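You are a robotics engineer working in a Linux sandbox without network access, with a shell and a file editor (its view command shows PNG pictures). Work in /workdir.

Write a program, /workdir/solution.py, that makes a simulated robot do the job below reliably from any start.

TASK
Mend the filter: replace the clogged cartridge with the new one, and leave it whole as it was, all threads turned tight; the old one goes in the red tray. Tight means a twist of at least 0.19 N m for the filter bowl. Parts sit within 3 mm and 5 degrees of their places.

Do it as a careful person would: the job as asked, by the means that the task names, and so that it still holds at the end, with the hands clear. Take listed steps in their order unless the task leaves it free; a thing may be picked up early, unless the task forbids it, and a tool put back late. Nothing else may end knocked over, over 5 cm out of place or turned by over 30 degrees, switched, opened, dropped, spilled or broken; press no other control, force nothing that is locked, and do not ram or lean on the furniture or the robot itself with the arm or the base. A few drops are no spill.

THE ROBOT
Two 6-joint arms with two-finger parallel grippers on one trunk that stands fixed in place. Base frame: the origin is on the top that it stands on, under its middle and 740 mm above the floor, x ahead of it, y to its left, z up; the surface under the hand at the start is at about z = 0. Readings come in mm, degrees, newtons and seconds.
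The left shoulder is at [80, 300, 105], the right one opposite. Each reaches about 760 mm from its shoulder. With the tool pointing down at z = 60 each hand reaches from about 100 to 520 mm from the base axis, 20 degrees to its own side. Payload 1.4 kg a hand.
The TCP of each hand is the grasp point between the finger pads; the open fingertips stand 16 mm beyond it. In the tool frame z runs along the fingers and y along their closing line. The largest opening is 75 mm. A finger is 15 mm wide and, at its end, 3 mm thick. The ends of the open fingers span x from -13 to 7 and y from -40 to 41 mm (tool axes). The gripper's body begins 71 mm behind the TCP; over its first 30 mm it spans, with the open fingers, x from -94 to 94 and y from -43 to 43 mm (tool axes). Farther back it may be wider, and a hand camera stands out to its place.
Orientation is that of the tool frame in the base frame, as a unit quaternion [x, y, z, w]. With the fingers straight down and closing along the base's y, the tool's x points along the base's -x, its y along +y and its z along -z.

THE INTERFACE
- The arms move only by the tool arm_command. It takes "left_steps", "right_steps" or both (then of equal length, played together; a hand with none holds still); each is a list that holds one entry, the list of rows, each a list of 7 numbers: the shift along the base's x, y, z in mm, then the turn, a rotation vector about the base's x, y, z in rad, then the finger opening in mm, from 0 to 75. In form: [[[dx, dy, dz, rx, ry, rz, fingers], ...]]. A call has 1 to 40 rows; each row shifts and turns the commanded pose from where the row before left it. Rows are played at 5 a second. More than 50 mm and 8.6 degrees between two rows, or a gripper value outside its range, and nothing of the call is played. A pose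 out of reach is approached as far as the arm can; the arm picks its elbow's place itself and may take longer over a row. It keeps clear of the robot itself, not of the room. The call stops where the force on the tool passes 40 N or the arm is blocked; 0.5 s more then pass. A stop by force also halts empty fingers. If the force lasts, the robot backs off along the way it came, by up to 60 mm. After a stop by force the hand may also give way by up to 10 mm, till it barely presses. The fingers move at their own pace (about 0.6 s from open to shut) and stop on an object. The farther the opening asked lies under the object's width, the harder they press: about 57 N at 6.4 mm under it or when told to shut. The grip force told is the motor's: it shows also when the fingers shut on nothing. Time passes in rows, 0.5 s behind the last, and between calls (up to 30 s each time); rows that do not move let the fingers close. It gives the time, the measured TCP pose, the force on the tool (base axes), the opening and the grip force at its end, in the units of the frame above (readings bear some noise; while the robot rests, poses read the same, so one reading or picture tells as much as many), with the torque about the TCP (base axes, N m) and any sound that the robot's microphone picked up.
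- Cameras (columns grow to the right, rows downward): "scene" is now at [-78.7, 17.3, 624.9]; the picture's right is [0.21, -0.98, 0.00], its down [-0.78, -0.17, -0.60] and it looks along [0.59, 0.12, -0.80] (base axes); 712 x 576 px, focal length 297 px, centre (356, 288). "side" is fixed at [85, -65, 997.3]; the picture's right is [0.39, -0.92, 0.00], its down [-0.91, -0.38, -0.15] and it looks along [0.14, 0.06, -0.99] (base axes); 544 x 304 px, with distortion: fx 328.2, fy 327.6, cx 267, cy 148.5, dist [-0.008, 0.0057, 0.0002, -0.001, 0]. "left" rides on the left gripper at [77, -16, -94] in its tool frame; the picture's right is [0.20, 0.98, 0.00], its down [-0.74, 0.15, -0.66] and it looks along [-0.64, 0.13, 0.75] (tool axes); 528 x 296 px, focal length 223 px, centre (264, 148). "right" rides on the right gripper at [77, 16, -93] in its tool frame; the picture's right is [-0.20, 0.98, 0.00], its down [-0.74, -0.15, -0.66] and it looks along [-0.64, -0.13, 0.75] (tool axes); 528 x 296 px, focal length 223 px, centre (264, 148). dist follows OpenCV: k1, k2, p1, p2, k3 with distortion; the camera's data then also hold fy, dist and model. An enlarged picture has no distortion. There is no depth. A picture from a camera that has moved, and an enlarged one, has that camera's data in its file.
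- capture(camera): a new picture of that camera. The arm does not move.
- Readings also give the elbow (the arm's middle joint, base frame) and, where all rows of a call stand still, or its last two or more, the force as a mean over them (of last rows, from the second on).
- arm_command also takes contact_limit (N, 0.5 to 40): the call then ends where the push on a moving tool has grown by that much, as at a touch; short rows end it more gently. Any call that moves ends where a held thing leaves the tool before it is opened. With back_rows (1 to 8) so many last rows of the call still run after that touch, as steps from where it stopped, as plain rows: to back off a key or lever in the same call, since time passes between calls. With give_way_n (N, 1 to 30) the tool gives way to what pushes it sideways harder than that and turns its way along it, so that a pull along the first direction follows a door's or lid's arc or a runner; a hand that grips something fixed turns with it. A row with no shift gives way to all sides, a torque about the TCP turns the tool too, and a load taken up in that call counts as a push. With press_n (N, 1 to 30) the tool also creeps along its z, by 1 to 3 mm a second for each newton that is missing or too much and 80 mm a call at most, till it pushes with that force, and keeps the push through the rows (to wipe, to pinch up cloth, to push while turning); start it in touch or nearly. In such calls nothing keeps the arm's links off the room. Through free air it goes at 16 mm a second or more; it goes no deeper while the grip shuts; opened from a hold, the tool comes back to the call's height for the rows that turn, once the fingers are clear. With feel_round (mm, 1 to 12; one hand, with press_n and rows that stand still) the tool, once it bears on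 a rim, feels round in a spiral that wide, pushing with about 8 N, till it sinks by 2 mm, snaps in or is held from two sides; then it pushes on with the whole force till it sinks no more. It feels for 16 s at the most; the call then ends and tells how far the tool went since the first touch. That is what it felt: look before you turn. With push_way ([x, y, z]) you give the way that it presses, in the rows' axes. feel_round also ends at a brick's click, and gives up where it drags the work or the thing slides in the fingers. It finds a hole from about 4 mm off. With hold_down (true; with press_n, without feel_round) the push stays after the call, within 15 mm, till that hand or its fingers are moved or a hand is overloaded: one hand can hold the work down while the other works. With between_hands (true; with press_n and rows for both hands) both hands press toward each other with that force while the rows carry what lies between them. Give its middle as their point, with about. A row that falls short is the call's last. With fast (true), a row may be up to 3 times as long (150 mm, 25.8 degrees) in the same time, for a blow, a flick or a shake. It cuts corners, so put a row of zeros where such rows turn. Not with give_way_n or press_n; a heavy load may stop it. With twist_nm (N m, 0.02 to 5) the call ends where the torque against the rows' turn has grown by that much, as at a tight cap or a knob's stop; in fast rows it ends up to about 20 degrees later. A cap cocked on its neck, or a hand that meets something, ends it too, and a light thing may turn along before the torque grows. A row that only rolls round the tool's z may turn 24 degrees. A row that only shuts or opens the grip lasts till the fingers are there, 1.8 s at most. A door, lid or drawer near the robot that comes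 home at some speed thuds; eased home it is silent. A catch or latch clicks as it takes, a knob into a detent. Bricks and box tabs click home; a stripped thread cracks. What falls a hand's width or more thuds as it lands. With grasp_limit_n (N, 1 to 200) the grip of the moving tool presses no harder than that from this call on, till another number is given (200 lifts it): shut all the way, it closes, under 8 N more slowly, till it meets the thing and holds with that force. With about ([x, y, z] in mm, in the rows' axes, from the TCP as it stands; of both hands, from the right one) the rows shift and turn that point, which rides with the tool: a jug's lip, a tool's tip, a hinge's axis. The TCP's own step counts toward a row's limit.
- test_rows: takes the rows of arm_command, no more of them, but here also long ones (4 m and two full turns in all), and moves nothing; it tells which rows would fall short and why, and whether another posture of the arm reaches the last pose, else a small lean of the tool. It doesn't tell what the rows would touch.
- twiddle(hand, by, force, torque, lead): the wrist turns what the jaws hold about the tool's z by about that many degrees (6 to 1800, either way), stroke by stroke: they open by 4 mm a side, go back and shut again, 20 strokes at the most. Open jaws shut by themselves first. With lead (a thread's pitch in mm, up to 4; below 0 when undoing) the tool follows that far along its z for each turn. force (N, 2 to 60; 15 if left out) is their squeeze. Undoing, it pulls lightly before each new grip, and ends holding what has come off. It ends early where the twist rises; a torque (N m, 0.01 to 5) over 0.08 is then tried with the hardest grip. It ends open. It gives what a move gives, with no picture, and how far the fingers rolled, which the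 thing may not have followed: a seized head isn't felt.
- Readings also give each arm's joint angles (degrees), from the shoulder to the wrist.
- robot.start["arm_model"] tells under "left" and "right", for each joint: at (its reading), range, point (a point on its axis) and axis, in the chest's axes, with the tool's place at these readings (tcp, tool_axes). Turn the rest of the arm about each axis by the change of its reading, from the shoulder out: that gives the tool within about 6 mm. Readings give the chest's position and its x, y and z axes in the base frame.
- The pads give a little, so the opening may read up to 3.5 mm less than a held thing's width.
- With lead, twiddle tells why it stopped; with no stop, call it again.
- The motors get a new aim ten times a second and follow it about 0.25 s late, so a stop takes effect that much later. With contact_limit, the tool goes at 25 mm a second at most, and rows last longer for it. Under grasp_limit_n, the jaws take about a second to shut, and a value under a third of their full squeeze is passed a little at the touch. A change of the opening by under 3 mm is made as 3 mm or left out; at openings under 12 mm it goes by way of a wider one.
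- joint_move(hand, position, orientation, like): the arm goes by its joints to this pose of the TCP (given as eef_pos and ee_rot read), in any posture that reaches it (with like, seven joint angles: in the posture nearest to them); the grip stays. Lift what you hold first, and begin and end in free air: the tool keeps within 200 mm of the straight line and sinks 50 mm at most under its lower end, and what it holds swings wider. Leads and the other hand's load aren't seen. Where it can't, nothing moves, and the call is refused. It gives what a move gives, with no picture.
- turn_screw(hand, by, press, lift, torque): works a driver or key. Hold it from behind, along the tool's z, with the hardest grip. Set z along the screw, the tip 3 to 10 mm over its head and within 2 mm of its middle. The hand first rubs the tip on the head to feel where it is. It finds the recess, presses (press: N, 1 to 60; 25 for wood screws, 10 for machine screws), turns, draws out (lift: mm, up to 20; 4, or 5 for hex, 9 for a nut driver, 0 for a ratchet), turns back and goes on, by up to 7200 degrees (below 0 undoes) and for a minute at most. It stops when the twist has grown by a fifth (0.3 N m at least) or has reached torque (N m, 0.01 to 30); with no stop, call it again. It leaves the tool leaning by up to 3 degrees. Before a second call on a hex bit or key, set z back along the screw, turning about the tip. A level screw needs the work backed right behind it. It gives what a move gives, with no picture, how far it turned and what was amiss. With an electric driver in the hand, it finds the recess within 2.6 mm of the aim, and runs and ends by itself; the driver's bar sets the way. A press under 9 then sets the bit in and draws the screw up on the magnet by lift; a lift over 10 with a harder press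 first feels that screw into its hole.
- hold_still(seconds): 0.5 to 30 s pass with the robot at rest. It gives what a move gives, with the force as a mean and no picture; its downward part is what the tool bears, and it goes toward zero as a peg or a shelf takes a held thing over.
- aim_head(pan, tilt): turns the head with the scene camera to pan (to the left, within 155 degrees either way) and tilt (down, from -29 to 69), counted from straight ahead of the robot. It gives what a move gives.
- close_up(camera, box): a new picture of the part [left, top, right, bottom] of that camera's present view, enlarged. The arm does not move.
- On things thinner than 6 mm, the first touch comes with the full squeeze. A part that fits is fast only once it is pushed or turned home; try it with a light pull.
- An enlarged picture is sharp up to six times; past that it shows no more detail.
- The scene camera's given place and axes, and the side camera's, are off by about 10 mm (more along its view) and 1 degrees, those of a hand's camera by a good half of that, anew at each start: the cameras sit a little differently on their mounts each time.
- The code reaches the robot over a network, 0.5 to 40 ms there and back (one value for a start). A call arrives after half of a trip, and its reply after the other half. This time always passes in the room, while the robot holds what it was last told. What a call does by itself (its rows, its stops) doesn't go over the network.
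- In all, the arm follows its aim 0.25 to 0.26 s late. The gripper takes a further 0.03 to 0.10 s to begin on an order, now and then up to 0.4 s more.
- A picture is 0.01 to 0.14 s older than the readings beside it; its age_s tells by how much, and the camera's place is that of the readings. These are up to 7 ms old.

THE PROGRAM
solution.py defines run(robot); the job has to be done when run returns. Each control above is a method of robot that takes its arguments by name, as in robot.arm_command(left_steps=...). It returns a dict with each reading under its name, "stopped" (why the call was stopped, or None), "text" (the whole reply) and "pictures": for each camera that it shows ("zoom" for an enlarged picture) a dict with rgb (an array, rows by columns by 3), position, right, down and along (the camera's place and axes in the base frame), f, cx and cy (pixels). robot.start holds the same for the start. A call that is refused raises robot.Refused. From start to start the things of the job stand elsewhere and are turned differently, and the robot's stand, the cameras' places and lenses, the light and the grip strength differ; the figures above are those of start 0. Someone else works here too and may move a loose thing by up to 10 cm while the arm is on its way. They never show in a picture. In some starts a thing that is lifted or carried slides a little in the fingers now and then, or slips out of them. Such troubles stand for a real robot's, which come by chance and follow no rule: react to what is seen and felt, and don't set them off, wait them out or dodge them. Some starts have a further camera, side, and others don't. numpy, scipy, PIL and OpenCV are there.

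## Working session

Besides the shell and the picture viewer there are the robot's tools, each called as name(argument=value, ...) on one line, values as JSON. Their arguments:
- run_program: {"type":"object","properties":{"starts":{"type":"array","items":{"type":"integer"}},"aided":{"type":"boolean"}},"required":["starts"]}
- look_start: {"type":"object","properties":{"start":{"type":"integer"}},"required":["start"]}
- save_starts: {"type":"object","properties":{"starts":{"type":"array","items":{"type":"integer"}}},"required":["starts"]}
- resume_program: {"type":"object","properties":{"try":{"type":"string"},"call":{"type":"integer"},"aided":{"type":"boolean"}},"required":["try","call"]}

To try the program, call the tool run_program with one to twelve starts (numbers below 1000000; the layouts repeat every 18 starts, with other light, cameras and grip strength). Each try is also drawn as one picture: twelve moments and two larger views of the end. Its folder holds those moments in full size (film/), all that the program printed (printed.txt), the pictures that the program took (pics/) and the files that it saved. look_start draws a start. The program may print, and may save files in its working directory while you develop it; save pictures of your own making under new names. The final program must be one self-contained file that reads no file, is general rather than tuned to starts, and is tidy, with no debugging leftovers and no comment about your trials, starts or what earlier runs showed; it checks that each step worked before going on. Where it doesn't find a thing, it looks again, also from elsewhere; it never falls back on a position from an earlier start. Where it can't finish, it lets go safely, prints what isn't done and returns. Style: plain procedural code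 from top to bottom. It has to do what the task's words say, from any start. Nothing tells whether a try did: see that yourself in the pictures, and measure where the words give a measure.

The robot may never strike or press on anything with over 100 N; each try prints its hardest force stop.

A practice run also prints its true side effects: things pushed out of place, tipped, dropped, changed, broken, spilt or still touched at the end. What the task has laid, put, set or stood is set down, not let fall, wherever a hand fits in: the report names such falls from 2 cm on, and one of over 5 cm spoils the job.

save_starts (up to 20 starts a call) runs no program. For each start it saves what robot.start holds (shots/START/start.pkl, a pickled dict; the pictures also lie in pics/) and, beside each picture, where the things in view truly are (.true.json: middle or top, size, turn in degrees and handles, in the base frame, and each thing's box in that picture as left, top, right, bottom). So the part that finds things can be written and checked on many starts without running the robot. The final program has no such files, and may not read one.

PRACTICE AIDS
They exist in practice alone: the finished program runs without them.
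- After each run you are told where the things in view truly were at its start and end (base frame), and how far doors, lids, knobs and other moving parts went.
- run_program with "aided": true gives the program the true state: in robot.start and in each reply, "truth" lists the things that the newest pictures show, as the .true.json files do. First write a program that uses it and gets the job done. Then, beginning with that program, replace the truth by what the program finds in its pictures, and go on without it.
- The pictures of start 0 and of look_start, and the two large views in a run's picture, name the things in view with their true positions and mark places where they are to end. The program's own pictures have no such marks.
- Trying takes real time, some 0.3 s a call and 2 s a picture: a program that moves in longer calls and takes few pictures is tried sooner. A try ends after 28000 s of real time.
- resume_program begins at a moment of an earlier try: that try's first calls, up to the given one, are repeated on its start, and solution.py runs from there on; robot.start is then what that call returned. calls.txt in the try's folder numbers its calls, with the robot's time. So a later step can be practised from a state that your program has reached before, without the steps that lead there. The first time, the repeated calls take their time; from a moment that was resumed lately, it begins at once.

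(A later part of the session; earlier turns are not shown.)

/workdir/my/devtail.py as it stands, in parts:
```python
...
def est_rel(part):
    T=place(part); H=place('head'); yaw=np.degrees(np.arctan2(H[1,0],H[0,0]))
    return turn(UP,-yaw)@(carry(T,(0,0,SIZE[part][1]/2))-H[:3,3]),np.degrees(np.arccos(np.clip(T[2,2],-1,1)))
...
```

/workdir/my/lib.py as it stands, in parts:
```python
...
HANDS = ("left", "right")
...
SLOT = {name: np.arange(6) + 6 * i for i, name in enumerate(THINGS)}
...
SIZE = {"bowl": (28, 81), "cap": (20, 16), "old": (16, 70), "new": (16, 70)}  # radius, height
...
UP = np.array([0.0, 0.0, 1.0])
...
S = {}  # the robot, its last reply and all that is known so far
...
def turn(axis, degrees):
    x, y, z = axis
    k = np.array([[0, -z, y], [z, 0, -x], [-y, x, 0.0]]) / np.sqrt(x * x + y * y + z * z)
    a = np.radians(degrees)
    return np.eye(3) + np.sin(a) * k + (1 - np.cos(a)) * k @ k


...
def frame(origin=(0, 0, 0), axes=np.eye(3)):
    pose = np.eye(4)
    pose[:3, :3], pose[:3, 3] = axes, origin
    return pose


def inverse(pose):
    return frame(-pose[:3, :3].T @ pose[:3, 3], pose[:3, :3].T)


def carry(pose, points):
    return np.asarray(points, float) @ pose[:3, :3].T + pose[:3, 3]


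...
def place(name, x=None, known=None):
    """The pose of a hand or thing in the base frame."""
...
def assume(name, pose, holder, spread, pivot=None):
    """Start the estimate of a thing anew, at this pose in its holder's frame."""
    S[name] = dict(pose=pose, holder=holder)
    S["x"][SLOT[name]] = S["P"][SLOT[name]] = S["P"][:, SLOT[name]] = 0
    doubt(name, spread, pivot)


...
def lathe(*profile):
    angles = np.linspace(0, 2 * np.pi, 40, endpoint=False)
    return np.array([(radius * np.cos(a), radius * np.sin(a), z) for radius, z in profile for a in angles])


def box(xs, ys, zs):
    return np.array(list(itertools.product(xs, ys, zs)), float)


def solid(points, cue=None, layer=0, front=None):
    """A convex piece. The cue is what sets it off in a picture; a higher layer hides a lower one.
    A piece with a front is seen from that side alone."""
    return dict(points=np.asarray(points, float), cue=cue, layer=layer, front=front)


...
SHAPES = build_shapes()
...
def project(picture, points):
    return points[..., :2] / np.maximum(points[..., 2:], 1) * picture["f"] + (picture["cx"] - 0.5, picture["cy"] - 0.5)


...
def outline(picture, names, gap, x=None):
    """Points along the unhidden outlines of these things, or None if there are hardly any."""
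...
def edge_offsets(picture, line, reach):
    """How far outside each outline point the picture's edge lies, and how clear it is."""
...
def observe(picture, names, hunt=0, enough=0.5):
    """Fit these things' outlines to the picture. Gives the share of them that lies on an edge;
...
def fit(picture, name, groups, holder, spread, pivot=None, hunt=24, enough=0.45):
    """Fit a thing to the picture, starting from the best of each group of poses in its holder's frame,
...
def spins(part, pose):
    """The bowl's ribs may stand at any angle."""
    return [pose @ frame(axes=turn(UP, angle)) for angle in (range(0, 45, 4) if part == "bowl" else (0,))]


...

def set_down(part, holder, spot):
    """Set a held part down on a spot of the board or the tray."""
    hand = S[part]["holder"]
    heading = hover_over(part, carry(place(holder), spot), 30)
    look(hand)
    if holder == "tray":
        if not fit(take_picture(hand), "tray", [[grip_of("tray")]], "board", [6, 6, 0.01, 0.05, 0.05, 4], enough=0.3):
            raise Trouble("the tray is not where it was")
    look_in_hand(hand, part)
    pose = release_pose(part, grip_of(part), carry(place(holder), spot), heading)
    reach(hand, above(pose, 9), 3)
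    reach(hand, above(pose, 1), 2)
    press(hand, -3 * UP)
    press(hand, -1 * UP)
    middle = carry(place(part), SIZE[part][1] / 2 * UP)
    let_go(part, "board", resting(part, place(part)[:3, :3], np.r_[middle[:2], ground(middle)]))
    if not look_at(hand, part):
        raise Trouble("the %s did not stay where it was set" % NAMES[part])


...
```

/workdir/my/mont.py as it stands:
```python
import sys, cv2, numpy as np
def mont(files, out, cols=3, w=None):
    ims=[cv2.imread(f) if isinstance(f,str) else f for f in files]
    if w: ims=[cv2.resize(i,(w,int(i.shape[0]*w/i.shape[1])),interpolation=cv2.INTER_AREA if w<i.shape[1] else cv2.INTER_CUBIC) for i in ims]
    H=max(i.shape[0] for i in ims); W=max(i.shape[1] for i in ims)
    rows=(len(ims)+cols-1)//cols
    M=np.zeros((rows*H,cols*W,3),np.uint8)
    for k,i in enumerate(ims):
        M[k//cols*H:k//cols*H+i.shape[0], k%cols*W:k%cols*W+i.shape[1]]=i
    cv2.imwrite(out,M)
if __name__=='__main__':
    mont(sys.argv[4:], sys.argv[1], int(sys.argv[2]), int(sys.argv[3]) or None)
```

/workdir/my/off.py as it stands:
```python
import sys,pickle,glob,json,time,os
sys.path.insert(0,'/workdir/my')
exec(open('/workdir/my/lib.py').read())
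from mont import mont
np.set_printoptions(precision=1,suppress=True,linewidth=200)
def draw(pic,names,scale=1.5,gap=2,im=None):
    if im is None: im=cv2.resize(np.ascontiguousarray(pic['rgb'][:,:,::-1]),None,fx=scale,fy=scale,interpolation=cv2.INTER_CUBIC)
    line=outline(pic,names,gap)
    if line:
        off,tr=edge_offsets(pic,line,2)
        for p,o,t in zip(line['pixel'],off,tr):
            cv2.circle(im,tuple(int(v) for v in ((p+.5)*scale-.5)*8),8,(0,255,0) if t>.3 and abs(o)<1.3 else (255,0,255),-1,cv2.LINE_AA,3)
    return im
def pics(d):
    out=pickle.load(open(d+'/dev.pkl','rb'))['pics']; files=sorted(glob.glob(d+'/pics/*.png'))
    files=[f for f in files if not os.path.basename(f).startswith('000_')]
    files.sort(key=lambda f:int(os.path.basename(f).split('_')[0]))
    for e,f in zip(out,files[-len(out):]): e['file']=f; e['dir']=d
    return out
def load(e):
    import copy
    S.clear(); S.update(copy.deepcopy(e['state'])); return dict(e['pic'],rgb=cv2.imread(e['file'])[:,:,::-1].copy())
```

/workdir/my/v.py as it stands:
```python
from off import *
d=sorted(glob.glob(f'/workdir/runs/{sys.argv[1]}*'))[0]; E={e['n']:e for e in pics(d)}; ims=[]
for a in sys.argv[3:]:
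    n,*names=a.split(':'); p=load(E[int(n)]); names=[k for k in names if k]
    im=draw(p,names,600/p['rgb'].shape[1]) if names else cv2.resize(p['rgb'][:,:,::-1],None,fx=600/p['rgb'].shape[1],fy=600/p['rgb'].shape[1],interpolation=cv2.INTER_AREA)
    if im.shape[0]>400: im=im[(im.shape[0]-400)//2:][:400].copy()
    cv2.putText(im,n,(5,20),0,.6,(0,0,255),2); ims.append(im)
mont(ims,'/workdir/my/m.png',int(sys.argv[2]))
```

View /workdir/my/m1.png

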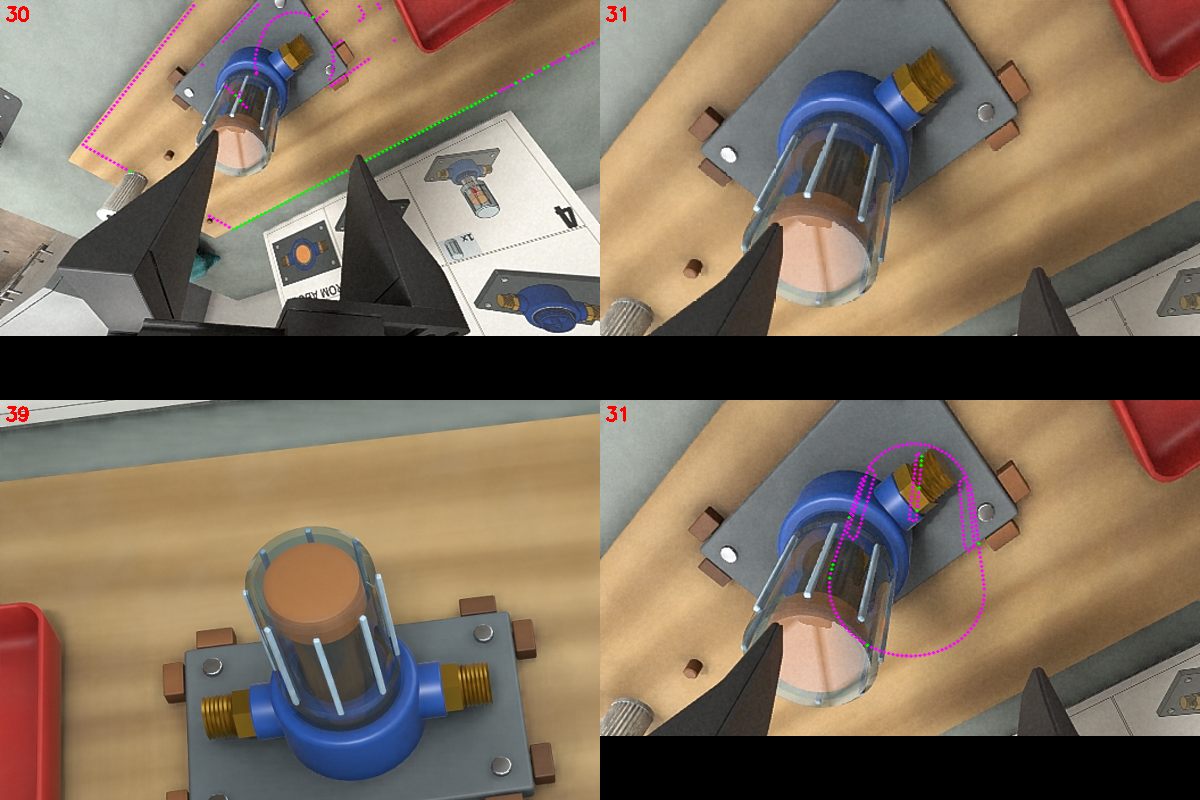

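View /workdir/my/m.png

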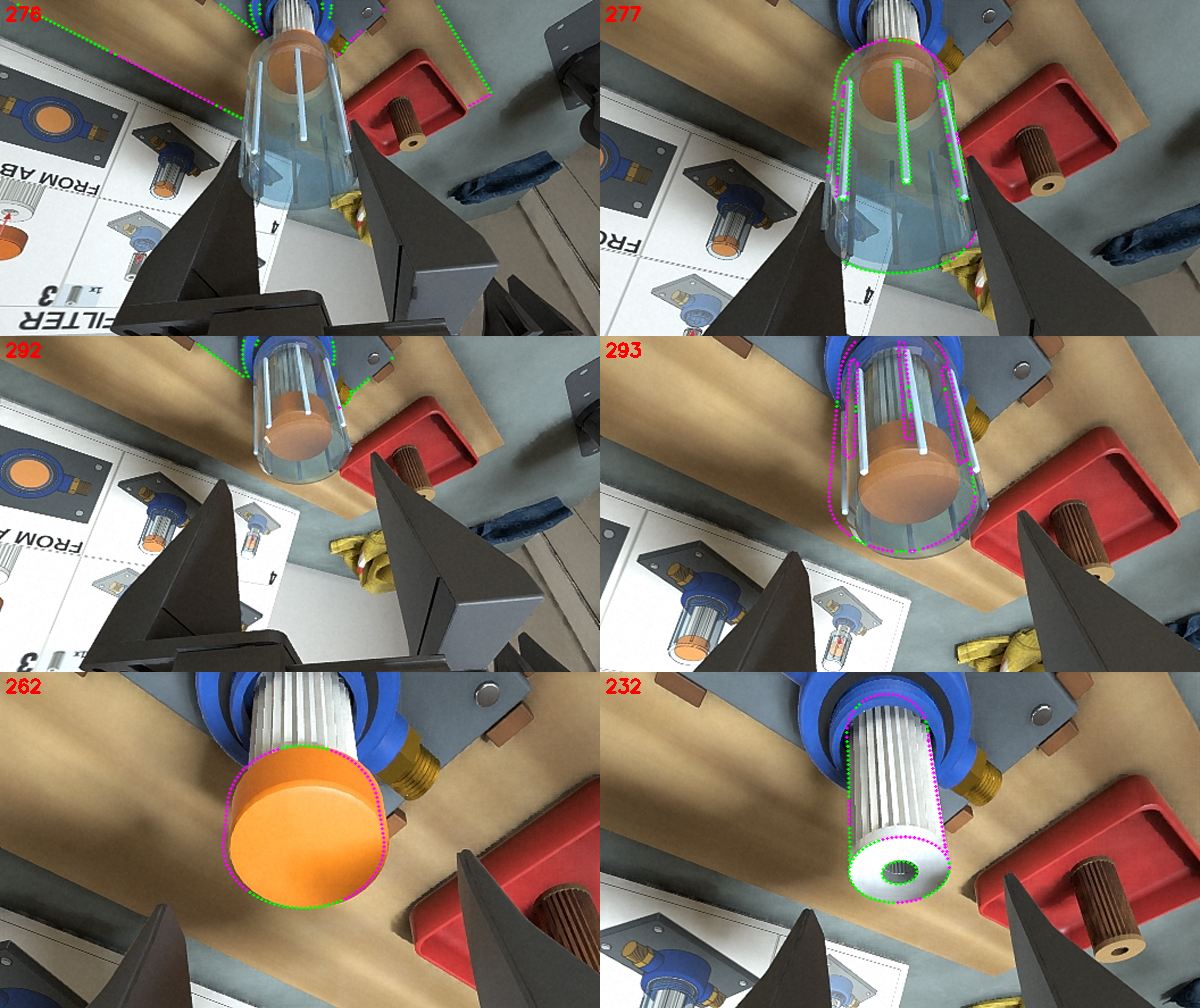

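```bash
cd /workdir && head -21 runs/018_start7/log.txt | cut -c1-200; cd my; python3 v.py 018_start7 2 5:left 7:head:board 9:head:board 11:head:board 13:head:board 2:board:head
```

```text
[0 0.0]  > survey
[0 0.0]   > find_filter scene
[1 0.0]    observe 1 scene ['head', 'board'] share 0.96 [-12.5  -1.1  -2.4] [-0.2  0.1  0.2]
[2 0.0]    observe 2 scene ['head', 'board'] share 0.95 [-1.8  2.9 -0.6] [-0.2 -0.2 -0.2]
[2 0.0]   > rest left
[3 2.6]   > rest right
[4 4.6]   > calibrate left
[5 4.6]    observe 5 left ['left'] share 0.97 [-0.  0. -0.] [0. 0. 0.]
[5 4.6]    > rest right
[7 7.4]    observe 7 left ['head', 'board'] share 0.66 [ -2.4 -32.8  -5.8] [ 3.5 -1.3 -3.7]
[7 7.4]    > rest right
[9 9.8]    observe 9 left ['head', 'board'] share 0.46 [0. 0. 0.] [0. 0. 0.]
[9 9.8]    > rest right
[11 13.7]    observe 11 left ['head', 'board'] share 0.64 [-2.   0.2  5.6] [0.1 1.2 0.4]
[11 13.7]    > rest right
[13 15.9]    observe 13 left ['head', 'board'] share 0.64 [ 0.8 -0.6  0.1] [0.3 0.2 0.3]
[13 15.9]   > calibrate right
[14 15.9]    observe 14 right ['right'] share 0.91 [ 0. -0.  0.] [-0. -0.  0.]
[14 15.9]    > rest left
[17 21.9]    observe 17 right ['head', 'board'] share 0.96 [-2.3 20.9 -4.5] [-2.3 -1.2 -0.6]
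[17 21.9]    > rest left
```

View /workdir/my/m.png

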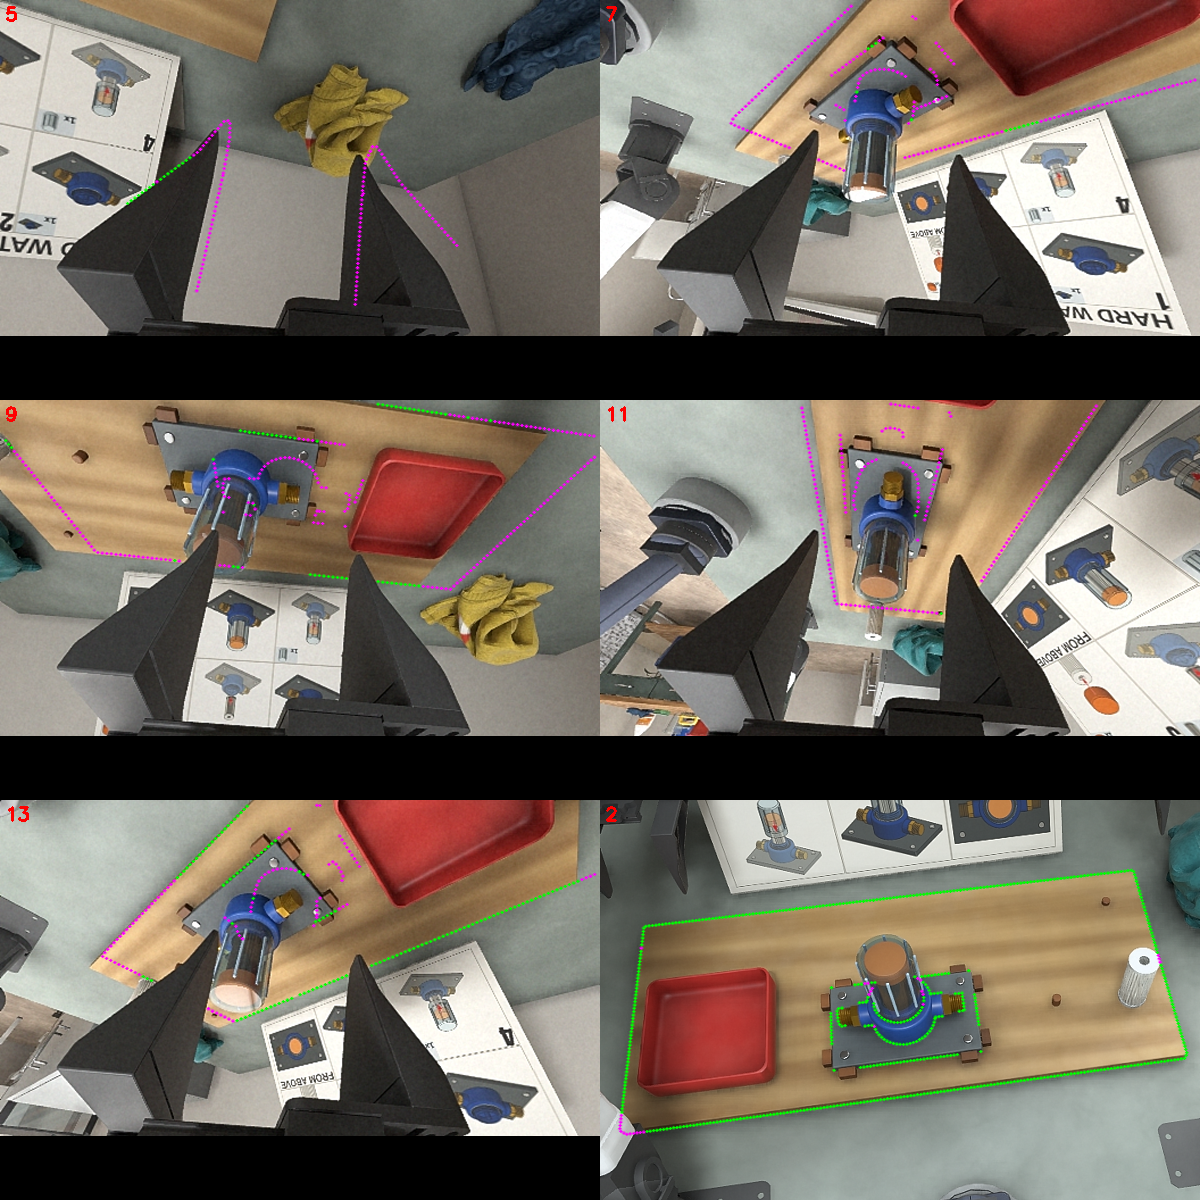

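```bash
cd /workdir/my && cat > t30.py <<'E'
from off import *
E={e['n']:e for e in pics('/workdir/runs/018_start5')}
p=load(E[277]); 
look_state=dict(S)
ims=[]
im=draw(p,['cap','new','head'],2.2); 
observe(p,['bowl'],12,0.4)
im=draw(p,['bowl'],2.2,im=im)
p2=load(E[277]); q=dict(E[276]['pic'],rgb=cv2.imread(E[276]['file'])[:,:,::-1].copy())
im2=draw(q,['cap','new','head','board'],2.2)
cv2.imwrite('m.png',np.vstack([im,im2]))
for h in HANDS: print(S['x'][SLOT[h]], np.sqrt(np.diag(S['P'])[SLOT[h]]), S['x'][SLOT[h+' camera']])
print(S['x'][SLOT['head']],S['x'][SLOT['board']])
E
python3 t30.py; cd ..; for s in 3 15; do grep -A22 "> fit_part bowl" runs/018_start$s/log.txt | grep "observe\|press" | cut -c1-200 | tail -5;  grep -A32 "> fit_part bowl" runs/018_start$s/log.txt | grep "press(\|\['bowl" | cut -c1-200 | tail -6; done
```

```text
[-2.1  2.3  5.   1.9  0.7 -0.4 -3.   2.  -2.   1.   1.3  0.6 -0.5  0.1  0.1] [4.1 3.4 2.6 0.7 0.6 0.8 0.6 0.2 0.5 0.6 0.6 0.5 0.4 0.4 0.2] [-3.8  2.9  0.5 -0.  -0.3 -0.2]
[ 3.4 -2.3  0.1 -1.6 -1.   1.8 -0.2 -2.4  2.   0.3  0.7 -0.5 -0.7  0.4  0. ] [4.  3.3 1.7 0.6 0.3 0.5 0.4 0.1 0.3 0.2 0.3 0.3 0.3 0.3 0.2] [-4.   1.7  0.4  0.1  0.2  0. ]
[ 0.2 -0.7  0.   0.   0.   0. ] [ 6.7  5.4 -0.1  0.   0.1 -1.2]
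[342 427.7]   press(1) right at [301.1   1.5 134.4] off [-1.4 -0.2  2.3] [ 0.2 -0.  -0. ] F [0.7, 0.9, 3.8] T [-0.05, 0.06, 0.04] w 55.1 29.7 q [50. 14. 88. 58. 90.  3.]
[343 428.7]   press(1) right at [301.1   1.1 134.3] off [-1.4 -0.6  2.2] [ 0.1 -0.2 -0. ] F [-1.3, -0.3, 3.2] T [-0.01, 0.05, -0.02] w 55.1 30.0 q [50. 13. 88. 58. 90.  3.]
[344 429.6]   press(1) right at [301.    1.1 134.8] off [-1.6 -0.6  2.7] [ 0.4 -0.4 -0. ] F [-0.9, -0.2, 2.7] T [-0.02, 0.09, 0.01] w 55.1 29.8 q [50. 13. 88. 58. 90.  3.]
[347 432.2]   observe 347 right ['head', 'board'] share 1.00 [0.5 0.4 0.6] [ 0.1 -0.1 -0. ]
[348 432.2]   observe 348 right ['bowl'] share 0.80 [-0.5 -1.4  0.6] [-0.   0.  -0.1] bowl: est [  0.8   1.9 104.6] tilt 1.8 ERR [-2.2 -3.1 -3.4] true tilt 4
[348 432.2]   observe 348 right ['bowl'] share 0.80 [-0.5 -1.4  0.6] [-0.   0.  -0.1] bowl: est [  0.8   1.9 104.6] tilt 1.8 ERR [-2.2 -3.1 -3.4] true tilt 4
[348 432.2]   observe 348 right ['bowl'] share 0.81 [-0.6 -1.5  0.6] [ 0.   0.  -0.1] bowl: est [  0.9   2.1 108.5] tilt 2.0 ERR [-2.1 -2.9  0.5] true tilt 4
[348 432.2]   observe 348 right ['bowl'] share 0.80 [-0.6 -1.5  0.8] [-0.   0.  -0.1] bowl: est [  0.8   2.  108.8] tilt 1.8 ERR [-2.2 -3.   0.8] true tilt 4
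[353 440.2]   observe 353 left ['bowl'] share 0.68 [-0.5 -1.9 -1.3] [ 0.  -0.2 -0.1] bowl: est [  1.7   3.5 105.8] tilt 3.5 ERR [-1.3 -1.5 -2.2] true tilt 4
[353 440.2]   observe 353 left ['bowl'] share 0.68 [-0.4 -1.9 -1.2] [ 0.  -0.2 -0.1] bowl: est [  1.6   3.6 106.3] tilt 3.4 ERR [-1.4 -1.4 -1.7] true tilt 4
[353 440.2]   observe 353 left ['bowl'] share 0.20 [0. 0. 0.] [0. 0. 0.] bowl: est [  0.2   0.  106.5] tilt 0.1 ERR [-2.8 -5.  -1.5] true tilt 4
[258 333.8]   press(1) right at [ 291.3 -108.1  135.4] off [-0.3 -0.1  2.7] [ 0.4 -0.2 -0. ] F [-1.8, -0.4, 4.9] T [-0.07, 0.18, -0.02] w 54.6 31.4 q [ 42.   1. 101.  59.  92.  -4.]
[259 334.7]   press(1) right at [ 290.5 -107.8  135.4] off [-1.1  0.2  2.7] [ 0.4 -0.2  0.1] F [1.8, -0.5, 6.7] T [-0.06, 0.09, 0.01] w 54.6 31.3 q [ 42.   1. 101.  59.  92.  -4.]
[260 335.6]   press(1) right at [ 291.  -108.   135.7] off [-0.6 -0.   3. ] [ 0.4 -0.2  0. ] F [-0.1, -0.6, 2.3] T [0.01, 0.07, 0.02] w 54.6 30.6 q [ 42.   1. 101.  59.  92.  -4.]
[263 338.0]   observe 263 right ['head', 'board'] share 0.99 [-0.4  0.1 -0.1] [-0.1  0.   0.1]
[264 338.0]   observe 264 right ['bowl'] share 0.55 [-0.3 -0.1 -0.2] [ 0. -0.  0.] bowl: est [  1.2   0.  108.7] tilt 1.0 ERR [-3.8 -3.   0.7] true tilt 4
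[264 338.0]   observe 264 right ['bowl'] share 0.55 [-0.3 -0.1 -0.2] [ 0. -0.  0.] bowl: est [  1.2   0.  108.7] tilt 1.0 ERR [-3.8 -3.   0.7] true tilt 4
[264 338.0]   observe 264 right ['bowl'] share 0.55 [-0.5 -0.1  0.1] [ 0. -0. -0.] bowl: est [  1.7   0.1 108.6] tilt 1.2 ERR [-3.3 -2.9  0.6] true tilt 4
[264 338.0]   observe 264 right ['bowl'] share 0.54 [-0.5 -0.1  0.2] [-0. -0. -0.] bowl: est [  1.3  -0.  109.1] tilt 0.8 ERR [-3.7 -3.   1.1] true tilt 4
[268 340.8]   observe 268 right ['bowl'] share 0.61 [-0.4 -0.3 -0.1] [ 0.  -0.1 -0. ] bowl: est [  2.3   1.1 109.3] tilt 2.2 ERR [-2.7 -1.9  1.3] true tilt 4
[268 340.8]   observe 268 right ['bowl'] share 0.58 [-0.4 -0.3 -0. ] [ 0.  -0.1 -0. ] bowl: est [  1.9   1.  109.9] tilt 1.8 ERR [-3.1 -2.   1.9] true tilt 4
[268 340.8]   observe 268 right ['bowl'] share 0.56 [-0.4 -0.3  0.1] [ 0. -0. -0.] bowl: est [  1.7   0.9 110.4] tilt 1.5 ERR [-3.3 -2.1  2.4] true tilt 4
```

View /workdir/my/m.png

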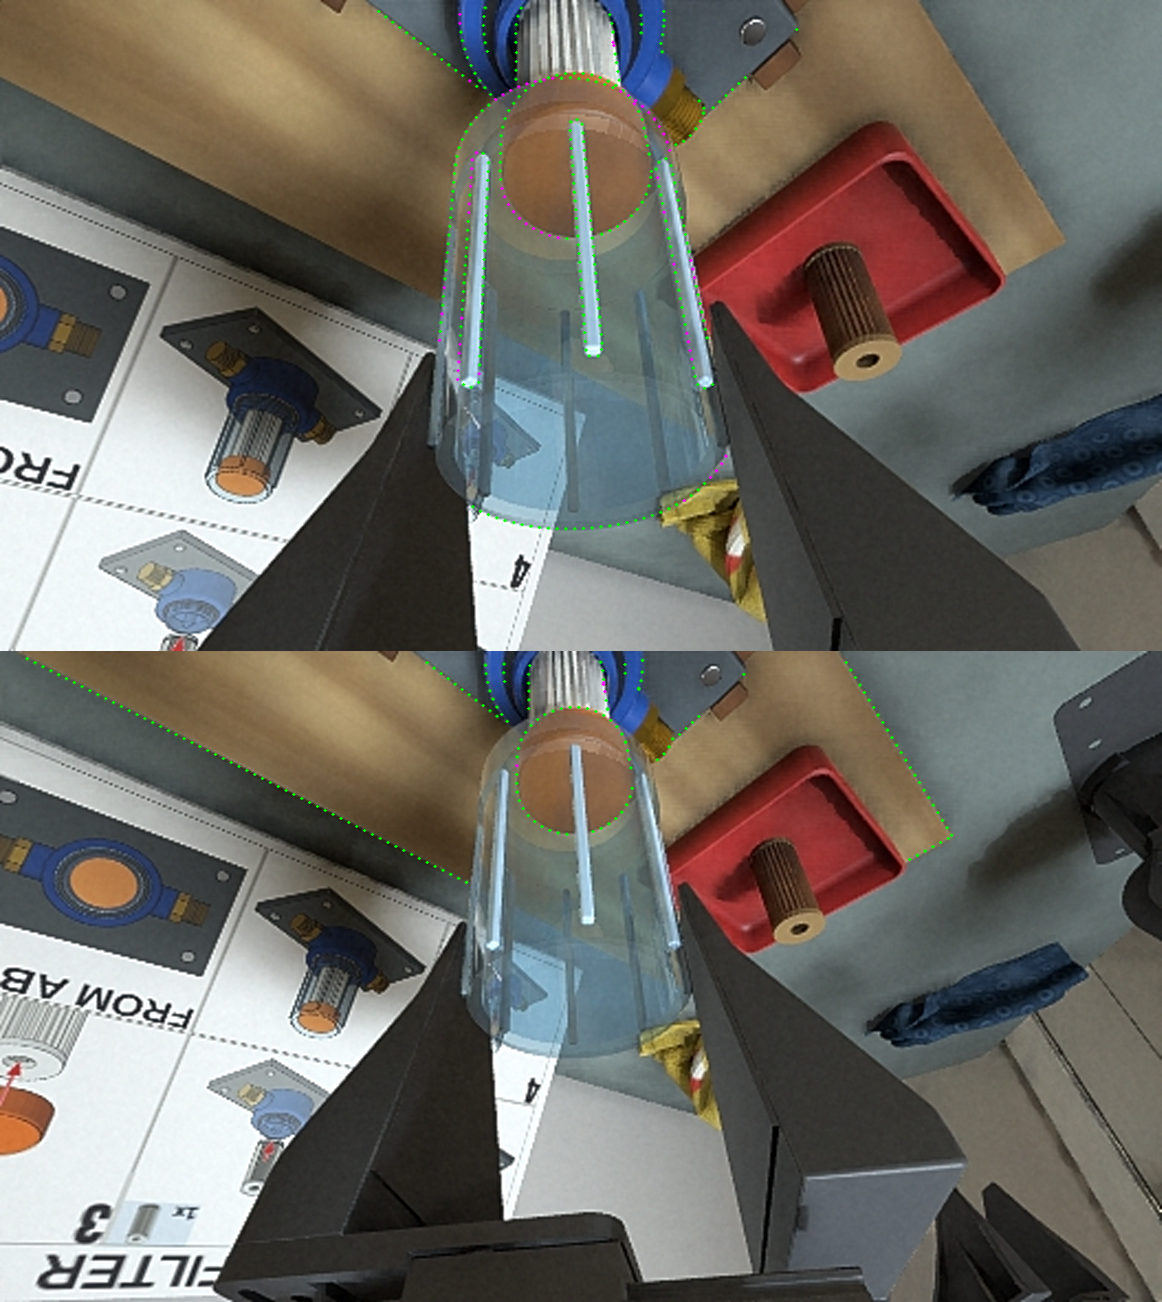

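```bash
cd /workdir/my && cat > t31.py <<'E'
from off import *
import copy
for run in ('018_start3','018_start5','018_start15'):
    print(run)
    for e in pics('/workdir/runs/'+run):
        T=e['truth']; cam=e['pic']['camera']
        if 'filter bowl' in T and 'filter head' in T and (e['stack'][-1] in('look_on_head','look_in_hand') or e['n']<30):
            b,h=T['filter bowl'],T['filter head']
            if abs(b['centre'][0]-h['centre'][0])>12 or abs(b['centre'][1]-h['centre'][1])>12 or cam=='scene': continue
            p=load(e); hand=cam.split()[0]
            if e['n']<30 and e['stack'][-1]=='look': look_share=observe(p,['head','board'],hunt=36)
            elif e['stack'][-1]=='calibrate': continue
            rel=inverse(place('head'))@place('bowl')
            base=frame((0,0,b['centre'][2]-40.5)) if S['bowl']['holder']=='head' else rel
            ok=fit(p,'bowl',[spins('bowl',base)],'head',[4,4,4,2,2,4],hunt=12,enough=0.3)
            est,tilt=est_rel('bowl'); err=est-(np.array(b['centre'])-np.array(h['centre'])*(1,1,0))
            H=place(hand); ax=place('bowl')[:3,2]; hd=-H[:3,0]*(1,1,0); hd/=np.linalg.norm(hd); sd=np.cross(UP,hd)
            print(e['n'],hand,e['stack'][-2:],ok,'true',b['centre'],b['tilt'],h['centre'],'err along/side/z',np.array([err@hd,err@sd,err[2]]),'tilt',np.degrees([ax@hd,ax@sd]),'handz %.0f'%H[2,3])
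E
python3 t31.py
```

```text
018_start3Traceback (most recent call last):
  File "/workdir/my/t31.py", line 16, in <module>
    est,tilt=est_rel('bowl'); err=est-(np.array(b['centre'])-np.array(h['centre'])*(1,1,0))
             ^^^^^^^
NameError: name 'est_rel' is not defined
```

```bash
cd /workdir/my && cat >> off.py <<'E'
def est_rel(part):
    T=place(part); H=place('head'); yaw=np.degrees(np.arctan2(H[1,0],H[0,0]))
    return turn(UP,-yaw)@(carry(T,(0,0,SIZE[part][1]/2))-H[:3,3]),np.degrees(np.arccos(np.clip(T[2,2],-1,1)))
E
python3 t31.py
```

```text
018_start3
7 left ['look_from', 'look'] True true [300.0, 0.0, 98.0] 0 [300.0, 0.0, 42.0] err along/side/z [ 1.8 -2.2  1.5] tilt [-0.   0.2] handz 175
9 left ['look_from', 'look'] True true [300.0, 0.0, 98.0] 0 [300.0, 0.0, 42.0] err along/side/z [-3.5 -0.8 -0.4] tilt [-0.4  0.1] handz 185
11 left ['look_from', 'look'] True true [300.0, 0.0, 98.0] 0 [300.0, 0.0, 42.0] err along/side/z [-6.7 -0.5 -2.3] tilt [-0.6 -0.4] handz 189
13 left ['look_from', 'look'] True true [300.0, 0.0, 98.0] 0 [300.0, 0.0, 42.0] err along/side/z [-2.2 -1.3 -0.5] tilt [-0.2 -0.1] handz 179
17 right ['look_from', 'look'] True true [300.0, 0.0, 98.0] 0 [300.0, 0.0, 42.0] err along/side/z [-3.5  2.4 -3.1] tilt [-0.3  0.2] handz 180
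19 right ['look_from', 'look'] True true [300.0, 0.0, 98.0] 0 [300.0, 0.0, 42.0] err along/side/z [-3.   0.7  0.5] tilt [-0.2 -0.3] handz 188
21 right ['look_from', 'look'] True true [300.0, 0.0, 98.0] 0 [300.0, 0.0, 42.0] err along/side/z [-3.6 -0.8  1.1] tilt [-0.6 -0.4] handz 189
23 right ['look_from', 'look'] True true [300.0, 0.0, 98.0] 0 [300.0, 0.0, 42.0] err along/side/z [-2.3  1.1 -0.2] tilt [-0.3 -0.3] handz 179
39 left ['straddle', 'look_on_head'] True true [300.0, 0.0, 98.0] 0 [300.0, 0.0, 42.0] err along/side/z [-0.5  0.1 -1. ] tilt [0.7 0.9] handz 185
110 right ['pick', 'look_on_head'] True true [299.0, 0.0, 107.0] 0 [299.0, 0.0, 42.0] err along/side/z [-1.7 -0.  -0. ] tilt [ 0.4 -0.2] handz 180
119 right ['remove_bowl', 'look_in_hand'] True true [298.0, -1.0, 186.0] 2 [299.0, 0.0, 42.0] err along/side/z [-1.3 -0.6  0. ] tilt [-0.8 -0.3] handz 216
331 right ['fit_part', 'look_in_hand'] True true [302.0, -1.0, 183.0] 1 [299.0, 0.0, 42.0] err along/side/z [-2.   0.  -0.2] tilt [0.2 0.1] handz 208
348 right ['fit_part', 'look_on_head'] True true [302.0, 5.0, 108.0] 4 [299.0, 0.0, 42.0] err along/side/z [-1.7  0.2 -0.3] tilt [3.6 0.7] handz 182
353 left ['straddle', 'look_on_head'] True true [302.0, 5.0, 108.0] 4 [299.0, 0.0, 42.0] err along/side/z [-1.6 -0.9 -0.3] tilt [-0.6  3.9] handz 185
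417 left ['screw_down', 'look_on_head'] True true [300.0, 1.0, 98.0] 0 [300.0, 1.0, 42.0] err along/side/z [-0.6 -0.3 -0.9] tilt [0.7 0.4] handz 179
018_start5
7 left ['look_from', 'look'] True true [250.0, -50.0, 98.0] 0 [250.0, -50.0, 42.0] err along/side/z [ 0.4 -2.4  2.7] tilt [-0.3 -0.3] handz 182
9 left ['look_from', 'look'] True true [250.0, -50.0, 98.0] 0 [250.0, -50.0, 42.0] err along/side/z [-3.1 -0.7  0.4] tilt [-0.4 -0.3] handz 187
11 left ['look_from', 'look'] True true [250.0, -50.0, 98.0] 0 [250.0, -50.0, 42.0] err along/side/z [-7.4 -0.1 -4.1] tilt [-0.7 -0.2] handz 188
13 left ['look_from', 'look'] True true [250.0, -50.0, 98.0] 0 [250.0, -50.0, 42.0] err along/side/z [-2.4 -1.2  0.9] tilt [-0.1  0.1] handz 180
17 right ['look_from', 'look'] True true [250.0, -50.0, 98.0] 0 [250.0, -50.0, 42.0] err along/side/z [ 0.4  2.6 -0.4] tilt [0.3 0.1] handz 168
19 right ['look_from', 'look'] True true [250.0, -50.0, 98.0] 0 [250.0, -50.0, 42.0] err along/side/z [-1.9  1.8 -0.1] tilt [ 0.3 -0.2] handz 189
21 right ['look_from', 'look'] True true [250.0, -50.0, 98.0] 0 [250.0, -50.0, 42.0] err along/side/z [-2.8 -0.5  1.6] tilt [-0.4 -0.1] handz 189
23 right ['look_from', 'look'] True true [250.0, -50.0, 98.0] 0 [250.0, -50.0, 42.0] err along/side/z [-2.   0.6 -0.4] tilt [-0.4 -0.1] handz 178
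31 right ['straddle', 'look_on_head'] True true [250.0, -50.0, 98.0] 0 [250.0, -50.0, 42.0] err along/side/z [-3.9  1.9  2.1] tilt [ 2.6 -1.3] handz 182
96 right ['pick', 'look_on_head'] True true [250.0, -51.0, 107.0] 0 [250.0, -51.0, 42.0] err along/side/z [-2.9 -0.7  1.4] tilt [-0.2 -0. ] handz 180
103 right ['remove_bowl', 'look_in_hand'] True true [250.0, -51.0, 186.0] 2 [250.0, -51.0, 42.0] err along/side/z [-3.1 -1.8  0.5] tilt [-1.4  0.1] handz 214
277 right ['fit_part', 'look_in_hand'] True true [248.0, -54.0, 185.0] 0 [250.0, -51.0, 42.0] err along/side/z [-2.6 -1.9  0.2] tilt [ 0.4 -0.1] handz 212
293 right ['fit_part', 'look_on_head'] True true [249.0, -45.0, 108.0] 4 [250.0, -51.0, 42.0] err along/side/z [-2.6 -1.8  1.5] tilt [3.3 1.9] handz 178
018_start15
7 left ['look_from', 'look'] True true [300.0, -100.0, 98.0] 0 [300.0, -100.0, 42.0] err along/side/z [ 1.1 -3.5  1.5] tilt [0.1 0.4] handz 176
9 left ['look_from', 'look'] True true [300.0, -100.0, 98.0] 0 [300.0, -100.0, 42.0] err along/side/z [-0.8  0.   4.5] tilt [-0.9 -0.4] handz 185
11 left ['look_from', 'look'] True true [300.0, -100.0, 98.0] 0 [300.0, -100.0, 42.0] err along/side/z [-5.1  1.3 -4.1] tilt [-0.4 -0.2] handz 188
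13 left ['look_from', 'look'] True true [300.0, -100.0, 98.0] 0 [300.0, -100.0, 42.0] err along/side/z [ 0.2 -1.9 -0.7] tilt [0.4 0. ] handz 179
17 right ['look_from', 'look'] True true [300.0, -100.0, 98.0] 0 [300.0, -100.0, 42.0] err along/side/z [-2.8 -0.5 -4.1] tilt [-0.8  0.8] handz 161
19 right ['look_from', 'look'] True true [300.0, -100.0, 98.0] 0 [300.0, -100.0, 42.0] err along/side/z [-2.5  0.2 -1.1] tilt [0.1 0.5] handz 196
21 right ['look_from', 'look'] True true [300.0, -100.0, 98.0] 0 [300.0, -100.0, 42.0] err along/side/z [-2.6  0.5 -0.4] tilt [0.2 0.1] handz 191
23 right ['look_from', 'look'] True true [300.0, -100.0, 98.0] 0 [300.0, -100.0, 42.0] err along/side/z [-2.2 -3.7 -2.5] tilt [-0.3 -0.3] handz 181
32 right ['straddle', 'look_on_head'] True true [300.0, -100.0, 98.0] 0 [300.0, -100.0, 42.0] err along/side/z [-1.1 -0.4 -0.7] tilt [-0.  -0.1] handz 181
94 right ['pick', 'look_on_head'] True true [300.0, -101.0, 107.0] 0 [300.0, -101.0, 42.0] err along/side/z [-1.5 -1.4 -0.6] tilt [ 1.1 -0.3] handz 180
102 right ['remove_bowl', 'look_in_hand'] True true [301.0, -100.0, 185.0] 2 [300.0, -101.0, 42.0] err along/side/z [-2.  -1.  -0.2] tilt [-0.7 -0. ] handz 214
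250 right ['fit_part', 'look_in_hand'] True true [302.0, -104.0, 186.0] 1 [300.0, -101.0, 42.0] err along/side/z [-1.9  0.9 -0.1] tilt [-0.1 -0.4] handz 212
264 right ['fit_part', 'look_on_head'] True true [305.0, -98.0, 108.0] 4 [300.0, -101.0, 42.0] err along/side/z [-2.8 -0.8 -0.4] tilt [ 3.  -0.7] handz 176
268 right ['straddle', 'look_on_head'] True true [305.0, -98.0, 108.0] 4 [300.0, -101.0, 42.0] err along/side/z [-3.1  0.1  0.8] tilt [ 4.4 -1.2] handz 184
326 right ['screw_down', 'look_on_head'] True true [300.0, -100.0, 98.0] 0 [300.0, -100.0, 42.0] err along/side/z [-1.2  0.3 -0.7] tilt [ 0.  -0.4] handz 181
```

```bash
cd /workdir/my && cat > t32.py <<'E'
from off import *
import copy
ims=[]
for run,ns in (('018_start3',(39,110,417)),('018_start15',(32,94,326)),('018_start5',(31,96))):
    E={e['n']:e for e in pics('/workdir/runs/'+run)}
    for n in ns[:2]:
        e=E[n]; p=load(e); b=e['truth']['filter bowl']
        fit(p,'bowl',[spins('bowl',frame((0,0,b['centre'][2]-40.5)))],'head',[.01,.01,.3,.01,.01,4],hunt=3,enough=0.)
        print(n,p['f'],b['size'])
        s=3.6
        im=draw(p,['bowl'],s)
        c=project(p,carry(inverse(place(p['camera'])),carry(place('bowl'),(0,0,45))))*s
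        x0=int(np.clip(c[0]-300,0,im.shape[1]-600)); y0=int(np.clip(c[1]-400,0,im.shape[0]-800))
        ims.append(im[y0:y0+800,x0:x0+600].copy())
mont(ims[:3],'m.png',3)
E
python3 t32.py
```

```text
39 371.4 [56.0, 56.0, 82.0]
110 301.9 [56.0, 56.0, 82.0]
32 393.8 [56.0, 56.0, 82.0]
94 363.4 [56.0, 56.0, 82.0]
31 377.3 [56.0, 56.0, 82.0]
96 344.2 [56.0, 56.0, 82.0]
```

View /workdir/my/m.png

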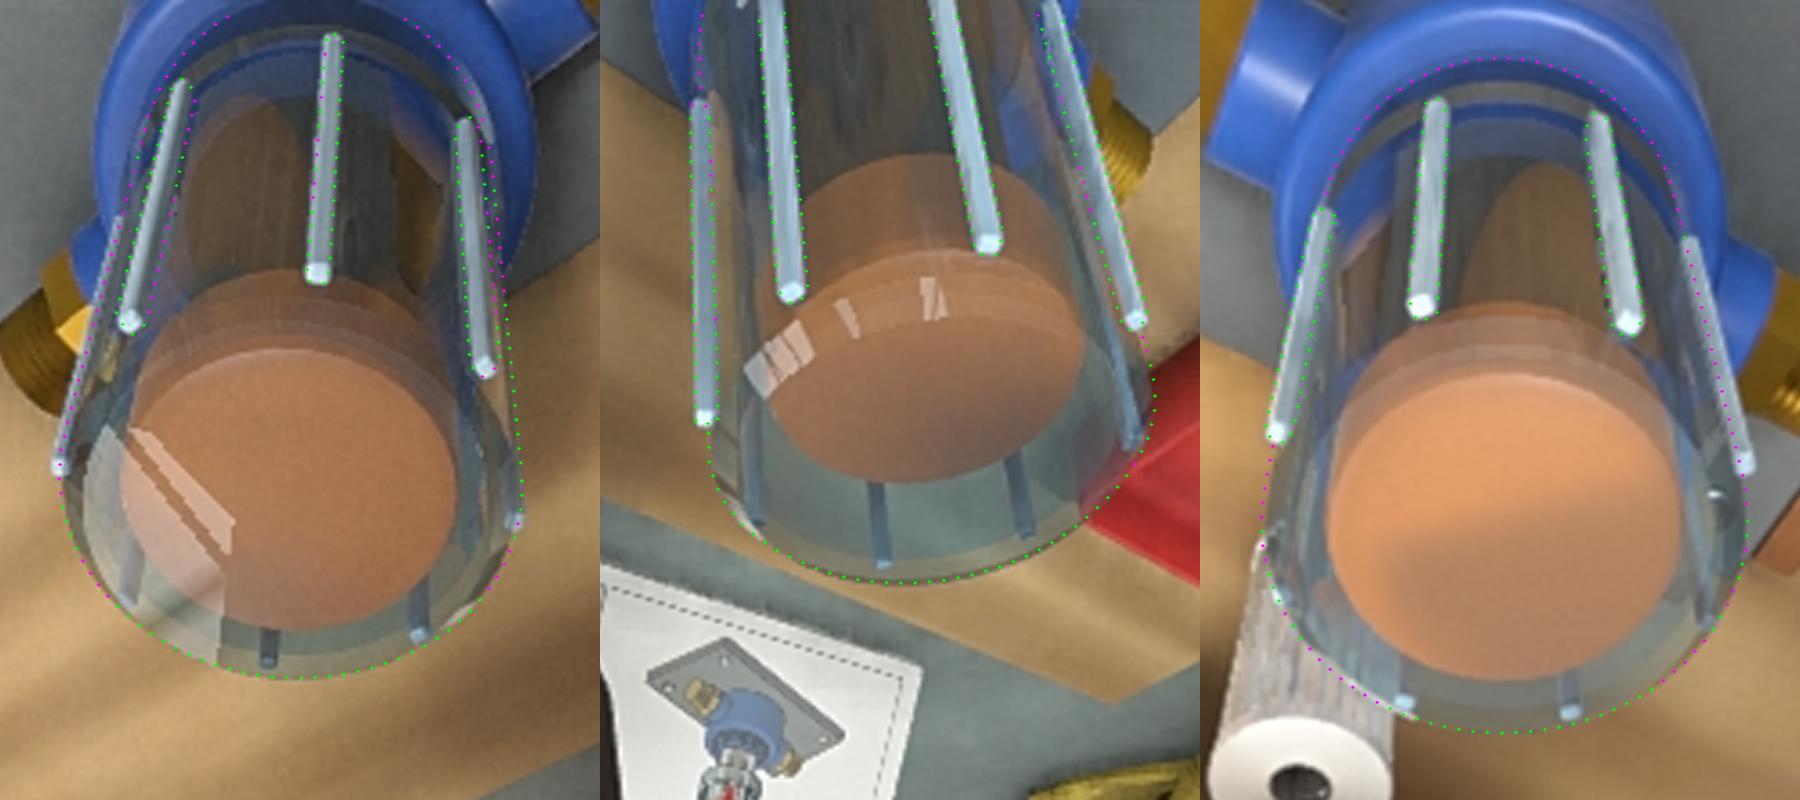

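```bash
cd /workdir/my && nproc && cat > t33.py <<'E'
import os; os.environ['OMP_NUM_THREADS']='1'; os.environ['OPENBLAS_NUM_THREADS']='1'
from off import *
import copy, multiprocessing as mp
cv2.setNumThreads(1)
C=[]
for run in ('018_start3','018_start5','018_start15'):
    for e in pics('/workdir/runs/'+run):
        T=e['truth']; cam=e['pic']['camera']
        if 'filter bowl' in T and e['stack'][-1] in('look_on_head','look_in_hand','look_at') and cam!='scene':
            if 'filter head' in T: h=T['filter head']
            b=T['filter bowl']; p=load(e); hand=cam.split()[0]
            if e['stack'][-1]=='look_on_head' and e['stack'][-2] in('straddle','screw_down') or np.linalg.norm(place('bowl')[:3,3]-place(hand)[:3,3])<130 and (S['bowl']['holder']==hand or e['stack'][-2] in('pick','fit_part','set_down')):
                rel=inverse(place('head'))@place('bowl')
                if not fit(p,'bowl',[spins('bowl',rel)],'head',[4,4,4,2,2,4],hunt=12,enough=0.5): continue
                C.append((e,b,h,inverse(place('head'))@place('bowl')))
def ev(v):
    R,ri,ro,hw,z0,z1,top=v
    rib = box((ri, ro), (-hw,hw), (z0,z1))
    SHAPES['bowl']=[solid(lathe((R, 0), (R, top-3), (R-3, top)), "cool", 5)]+[solid(rib @ turn(UP, a).T, "bright", 7, turn(UP, a)[:, 0]) for a in range(0, 360, 45)]
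    out=[]
    for e,b,h,rel in C:
        p=load(e); hand=p['camera'].split()[0]
        assume('bowl',rel,'head',[4,4,4,2,2,4]); sh=observe(p,['bowl'],0,0)
        est,tilt=est_rel('bowl'); err=est-(np.array(b['centre'])-np.array(h['centre'])*(1,1,0))
        H=place(hand); hd=-H[:3,0]*(1,1,0); hd/=np.linalg.norm(hd); sd=np.cross(UP,hd)
        line=outline(p,['bowl'],3); off,tr=edge_offsets(p,line,2)
        out.append([err@hd,err@sd,err[2],100*sh,10*np.mean(np.minimum(np.abs(off[tr>.5]),1.3)),S['bowl']['pose'][2,3]>100])
    out=np.array(out); return v,out.mean(0)[:5],out.std(0)[:3],out[out[:,5]>0].mean(0)[:3]
base=[26.6,25.5,28,1.05,17.7,74.9,81]
V=[base]+[[26.6,ri,ro,1.05,17.7,74.9,81] for ri,ro in((26.2,28),(26.2,28.4),(26.6,28.4),(26.6,28.8),(25.9,28.4))]+[[27,26.2,28.4,1.05,17.7,74.9,81],[27,26.2,28.4,1.05,17.7,74.9,82],[26.6,26.2,28.4,1.05,17.7,74.9,82],[26.6,26.2,28.4,.9,17.7,74.9,81],[26.6,26.2,28.4,1.05,18.5,74.9,81],[26.6,26.2,28.4,1.05,17.7,74,81]]
print(len(C))
with mp.Pool() as pool:
    for r in pool.map(ev,V): print(*r)
E
time python3 t33.py
```

```text
2
32
[26.6, 25.5, 28, 1.05, 17.7, 74.9, 81] [-1.7 -0.3  0.2 75.9  5.1] [1.1 0.9 0.8] [-2.2 -0.7  0. ]
[26.6, 26.2, 28, 1.05, 17.7, 74.9, 81] [-1.  -0.4 -0.5 72.8  5.5] [1.2 0.9 0.8] [-1.7 -0.6 -0.1]
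[26.6, 26.2, 28.4, 1.05, 17.7, 74.9, 81] [-0.3 -0.4 -1.1 71.5  5.2] [1.4 0.9 1. ] [-0.9 -0.8 -0.5]
[26.6, 26.6, 28.4, 1.05, 17.7, 74.9, 81] [ 0.1 -0.5 -1.4 68.9  5.8] [1.4 1.  1.1] [-0.6 -0.7 -0.6]
[26.6, 26.6, 28.8, 1.05, 17.7, 74.9, 81] [ 0.9 -0.6 -2.  70.4  5.2] [1.5 1.1 1.4] [ 0.1 -0.8 -1.1]
[26.6, 25.9, 28.4, 1.05, 17.7, 74.9, 81] [-0.7 -0.4 -0.7 71.7  5.5] [1.4 1.  1. ] [-1.2 -1.  -0.6]
[27, 26.2, 28.4, 1.05, 17.7, 74.9, 81] [-0.2 -0.5 -1.4 74.2  5.2] [1.3 0.9 0.9] [-0.8 -0.9 -0.7]
[27, 26.2, 28.4, 1.05, 17.7, 74.9, 82] [-0.1 -0.5 -2.1 75.4  5. ] [1.2 1.  1. ] [-0.3 -1.  -1.7]
[26.6, 26.2, 28.4, 1.05, 17.7, 74.9, 82] [-0.2 -0.5 -1.9 73.3  5.2] [1.3 1.  0.9] [-0.6 -1.1 -1.5]
[26.6, 26.2, 28.4, 0.9, 17.7, 74.9, 81] [-0.4 -0.4 -1.  69.9  5.5] [1.3 1.  1. ] [-1.1 -0.7 -0.3]
[26.6, 26.2, 28.4, 1.05, 18.5, 74.9, 81] [-0.2 -0.3 -1.2 72.3  5.1] [1.3 0.9 1.1] [-0.9 -0.8 -0.7]
[26.6, 26.2, 28.4, 1.05, 17.7, 74, 81] [-0.3 -0.4 -1.1 71.9  5.3] [1.3 1.  0.9] [-0.9 -0.8 -0.6]
real	0m17.011s
user	0m27.742s
sys	0m0.470s
```

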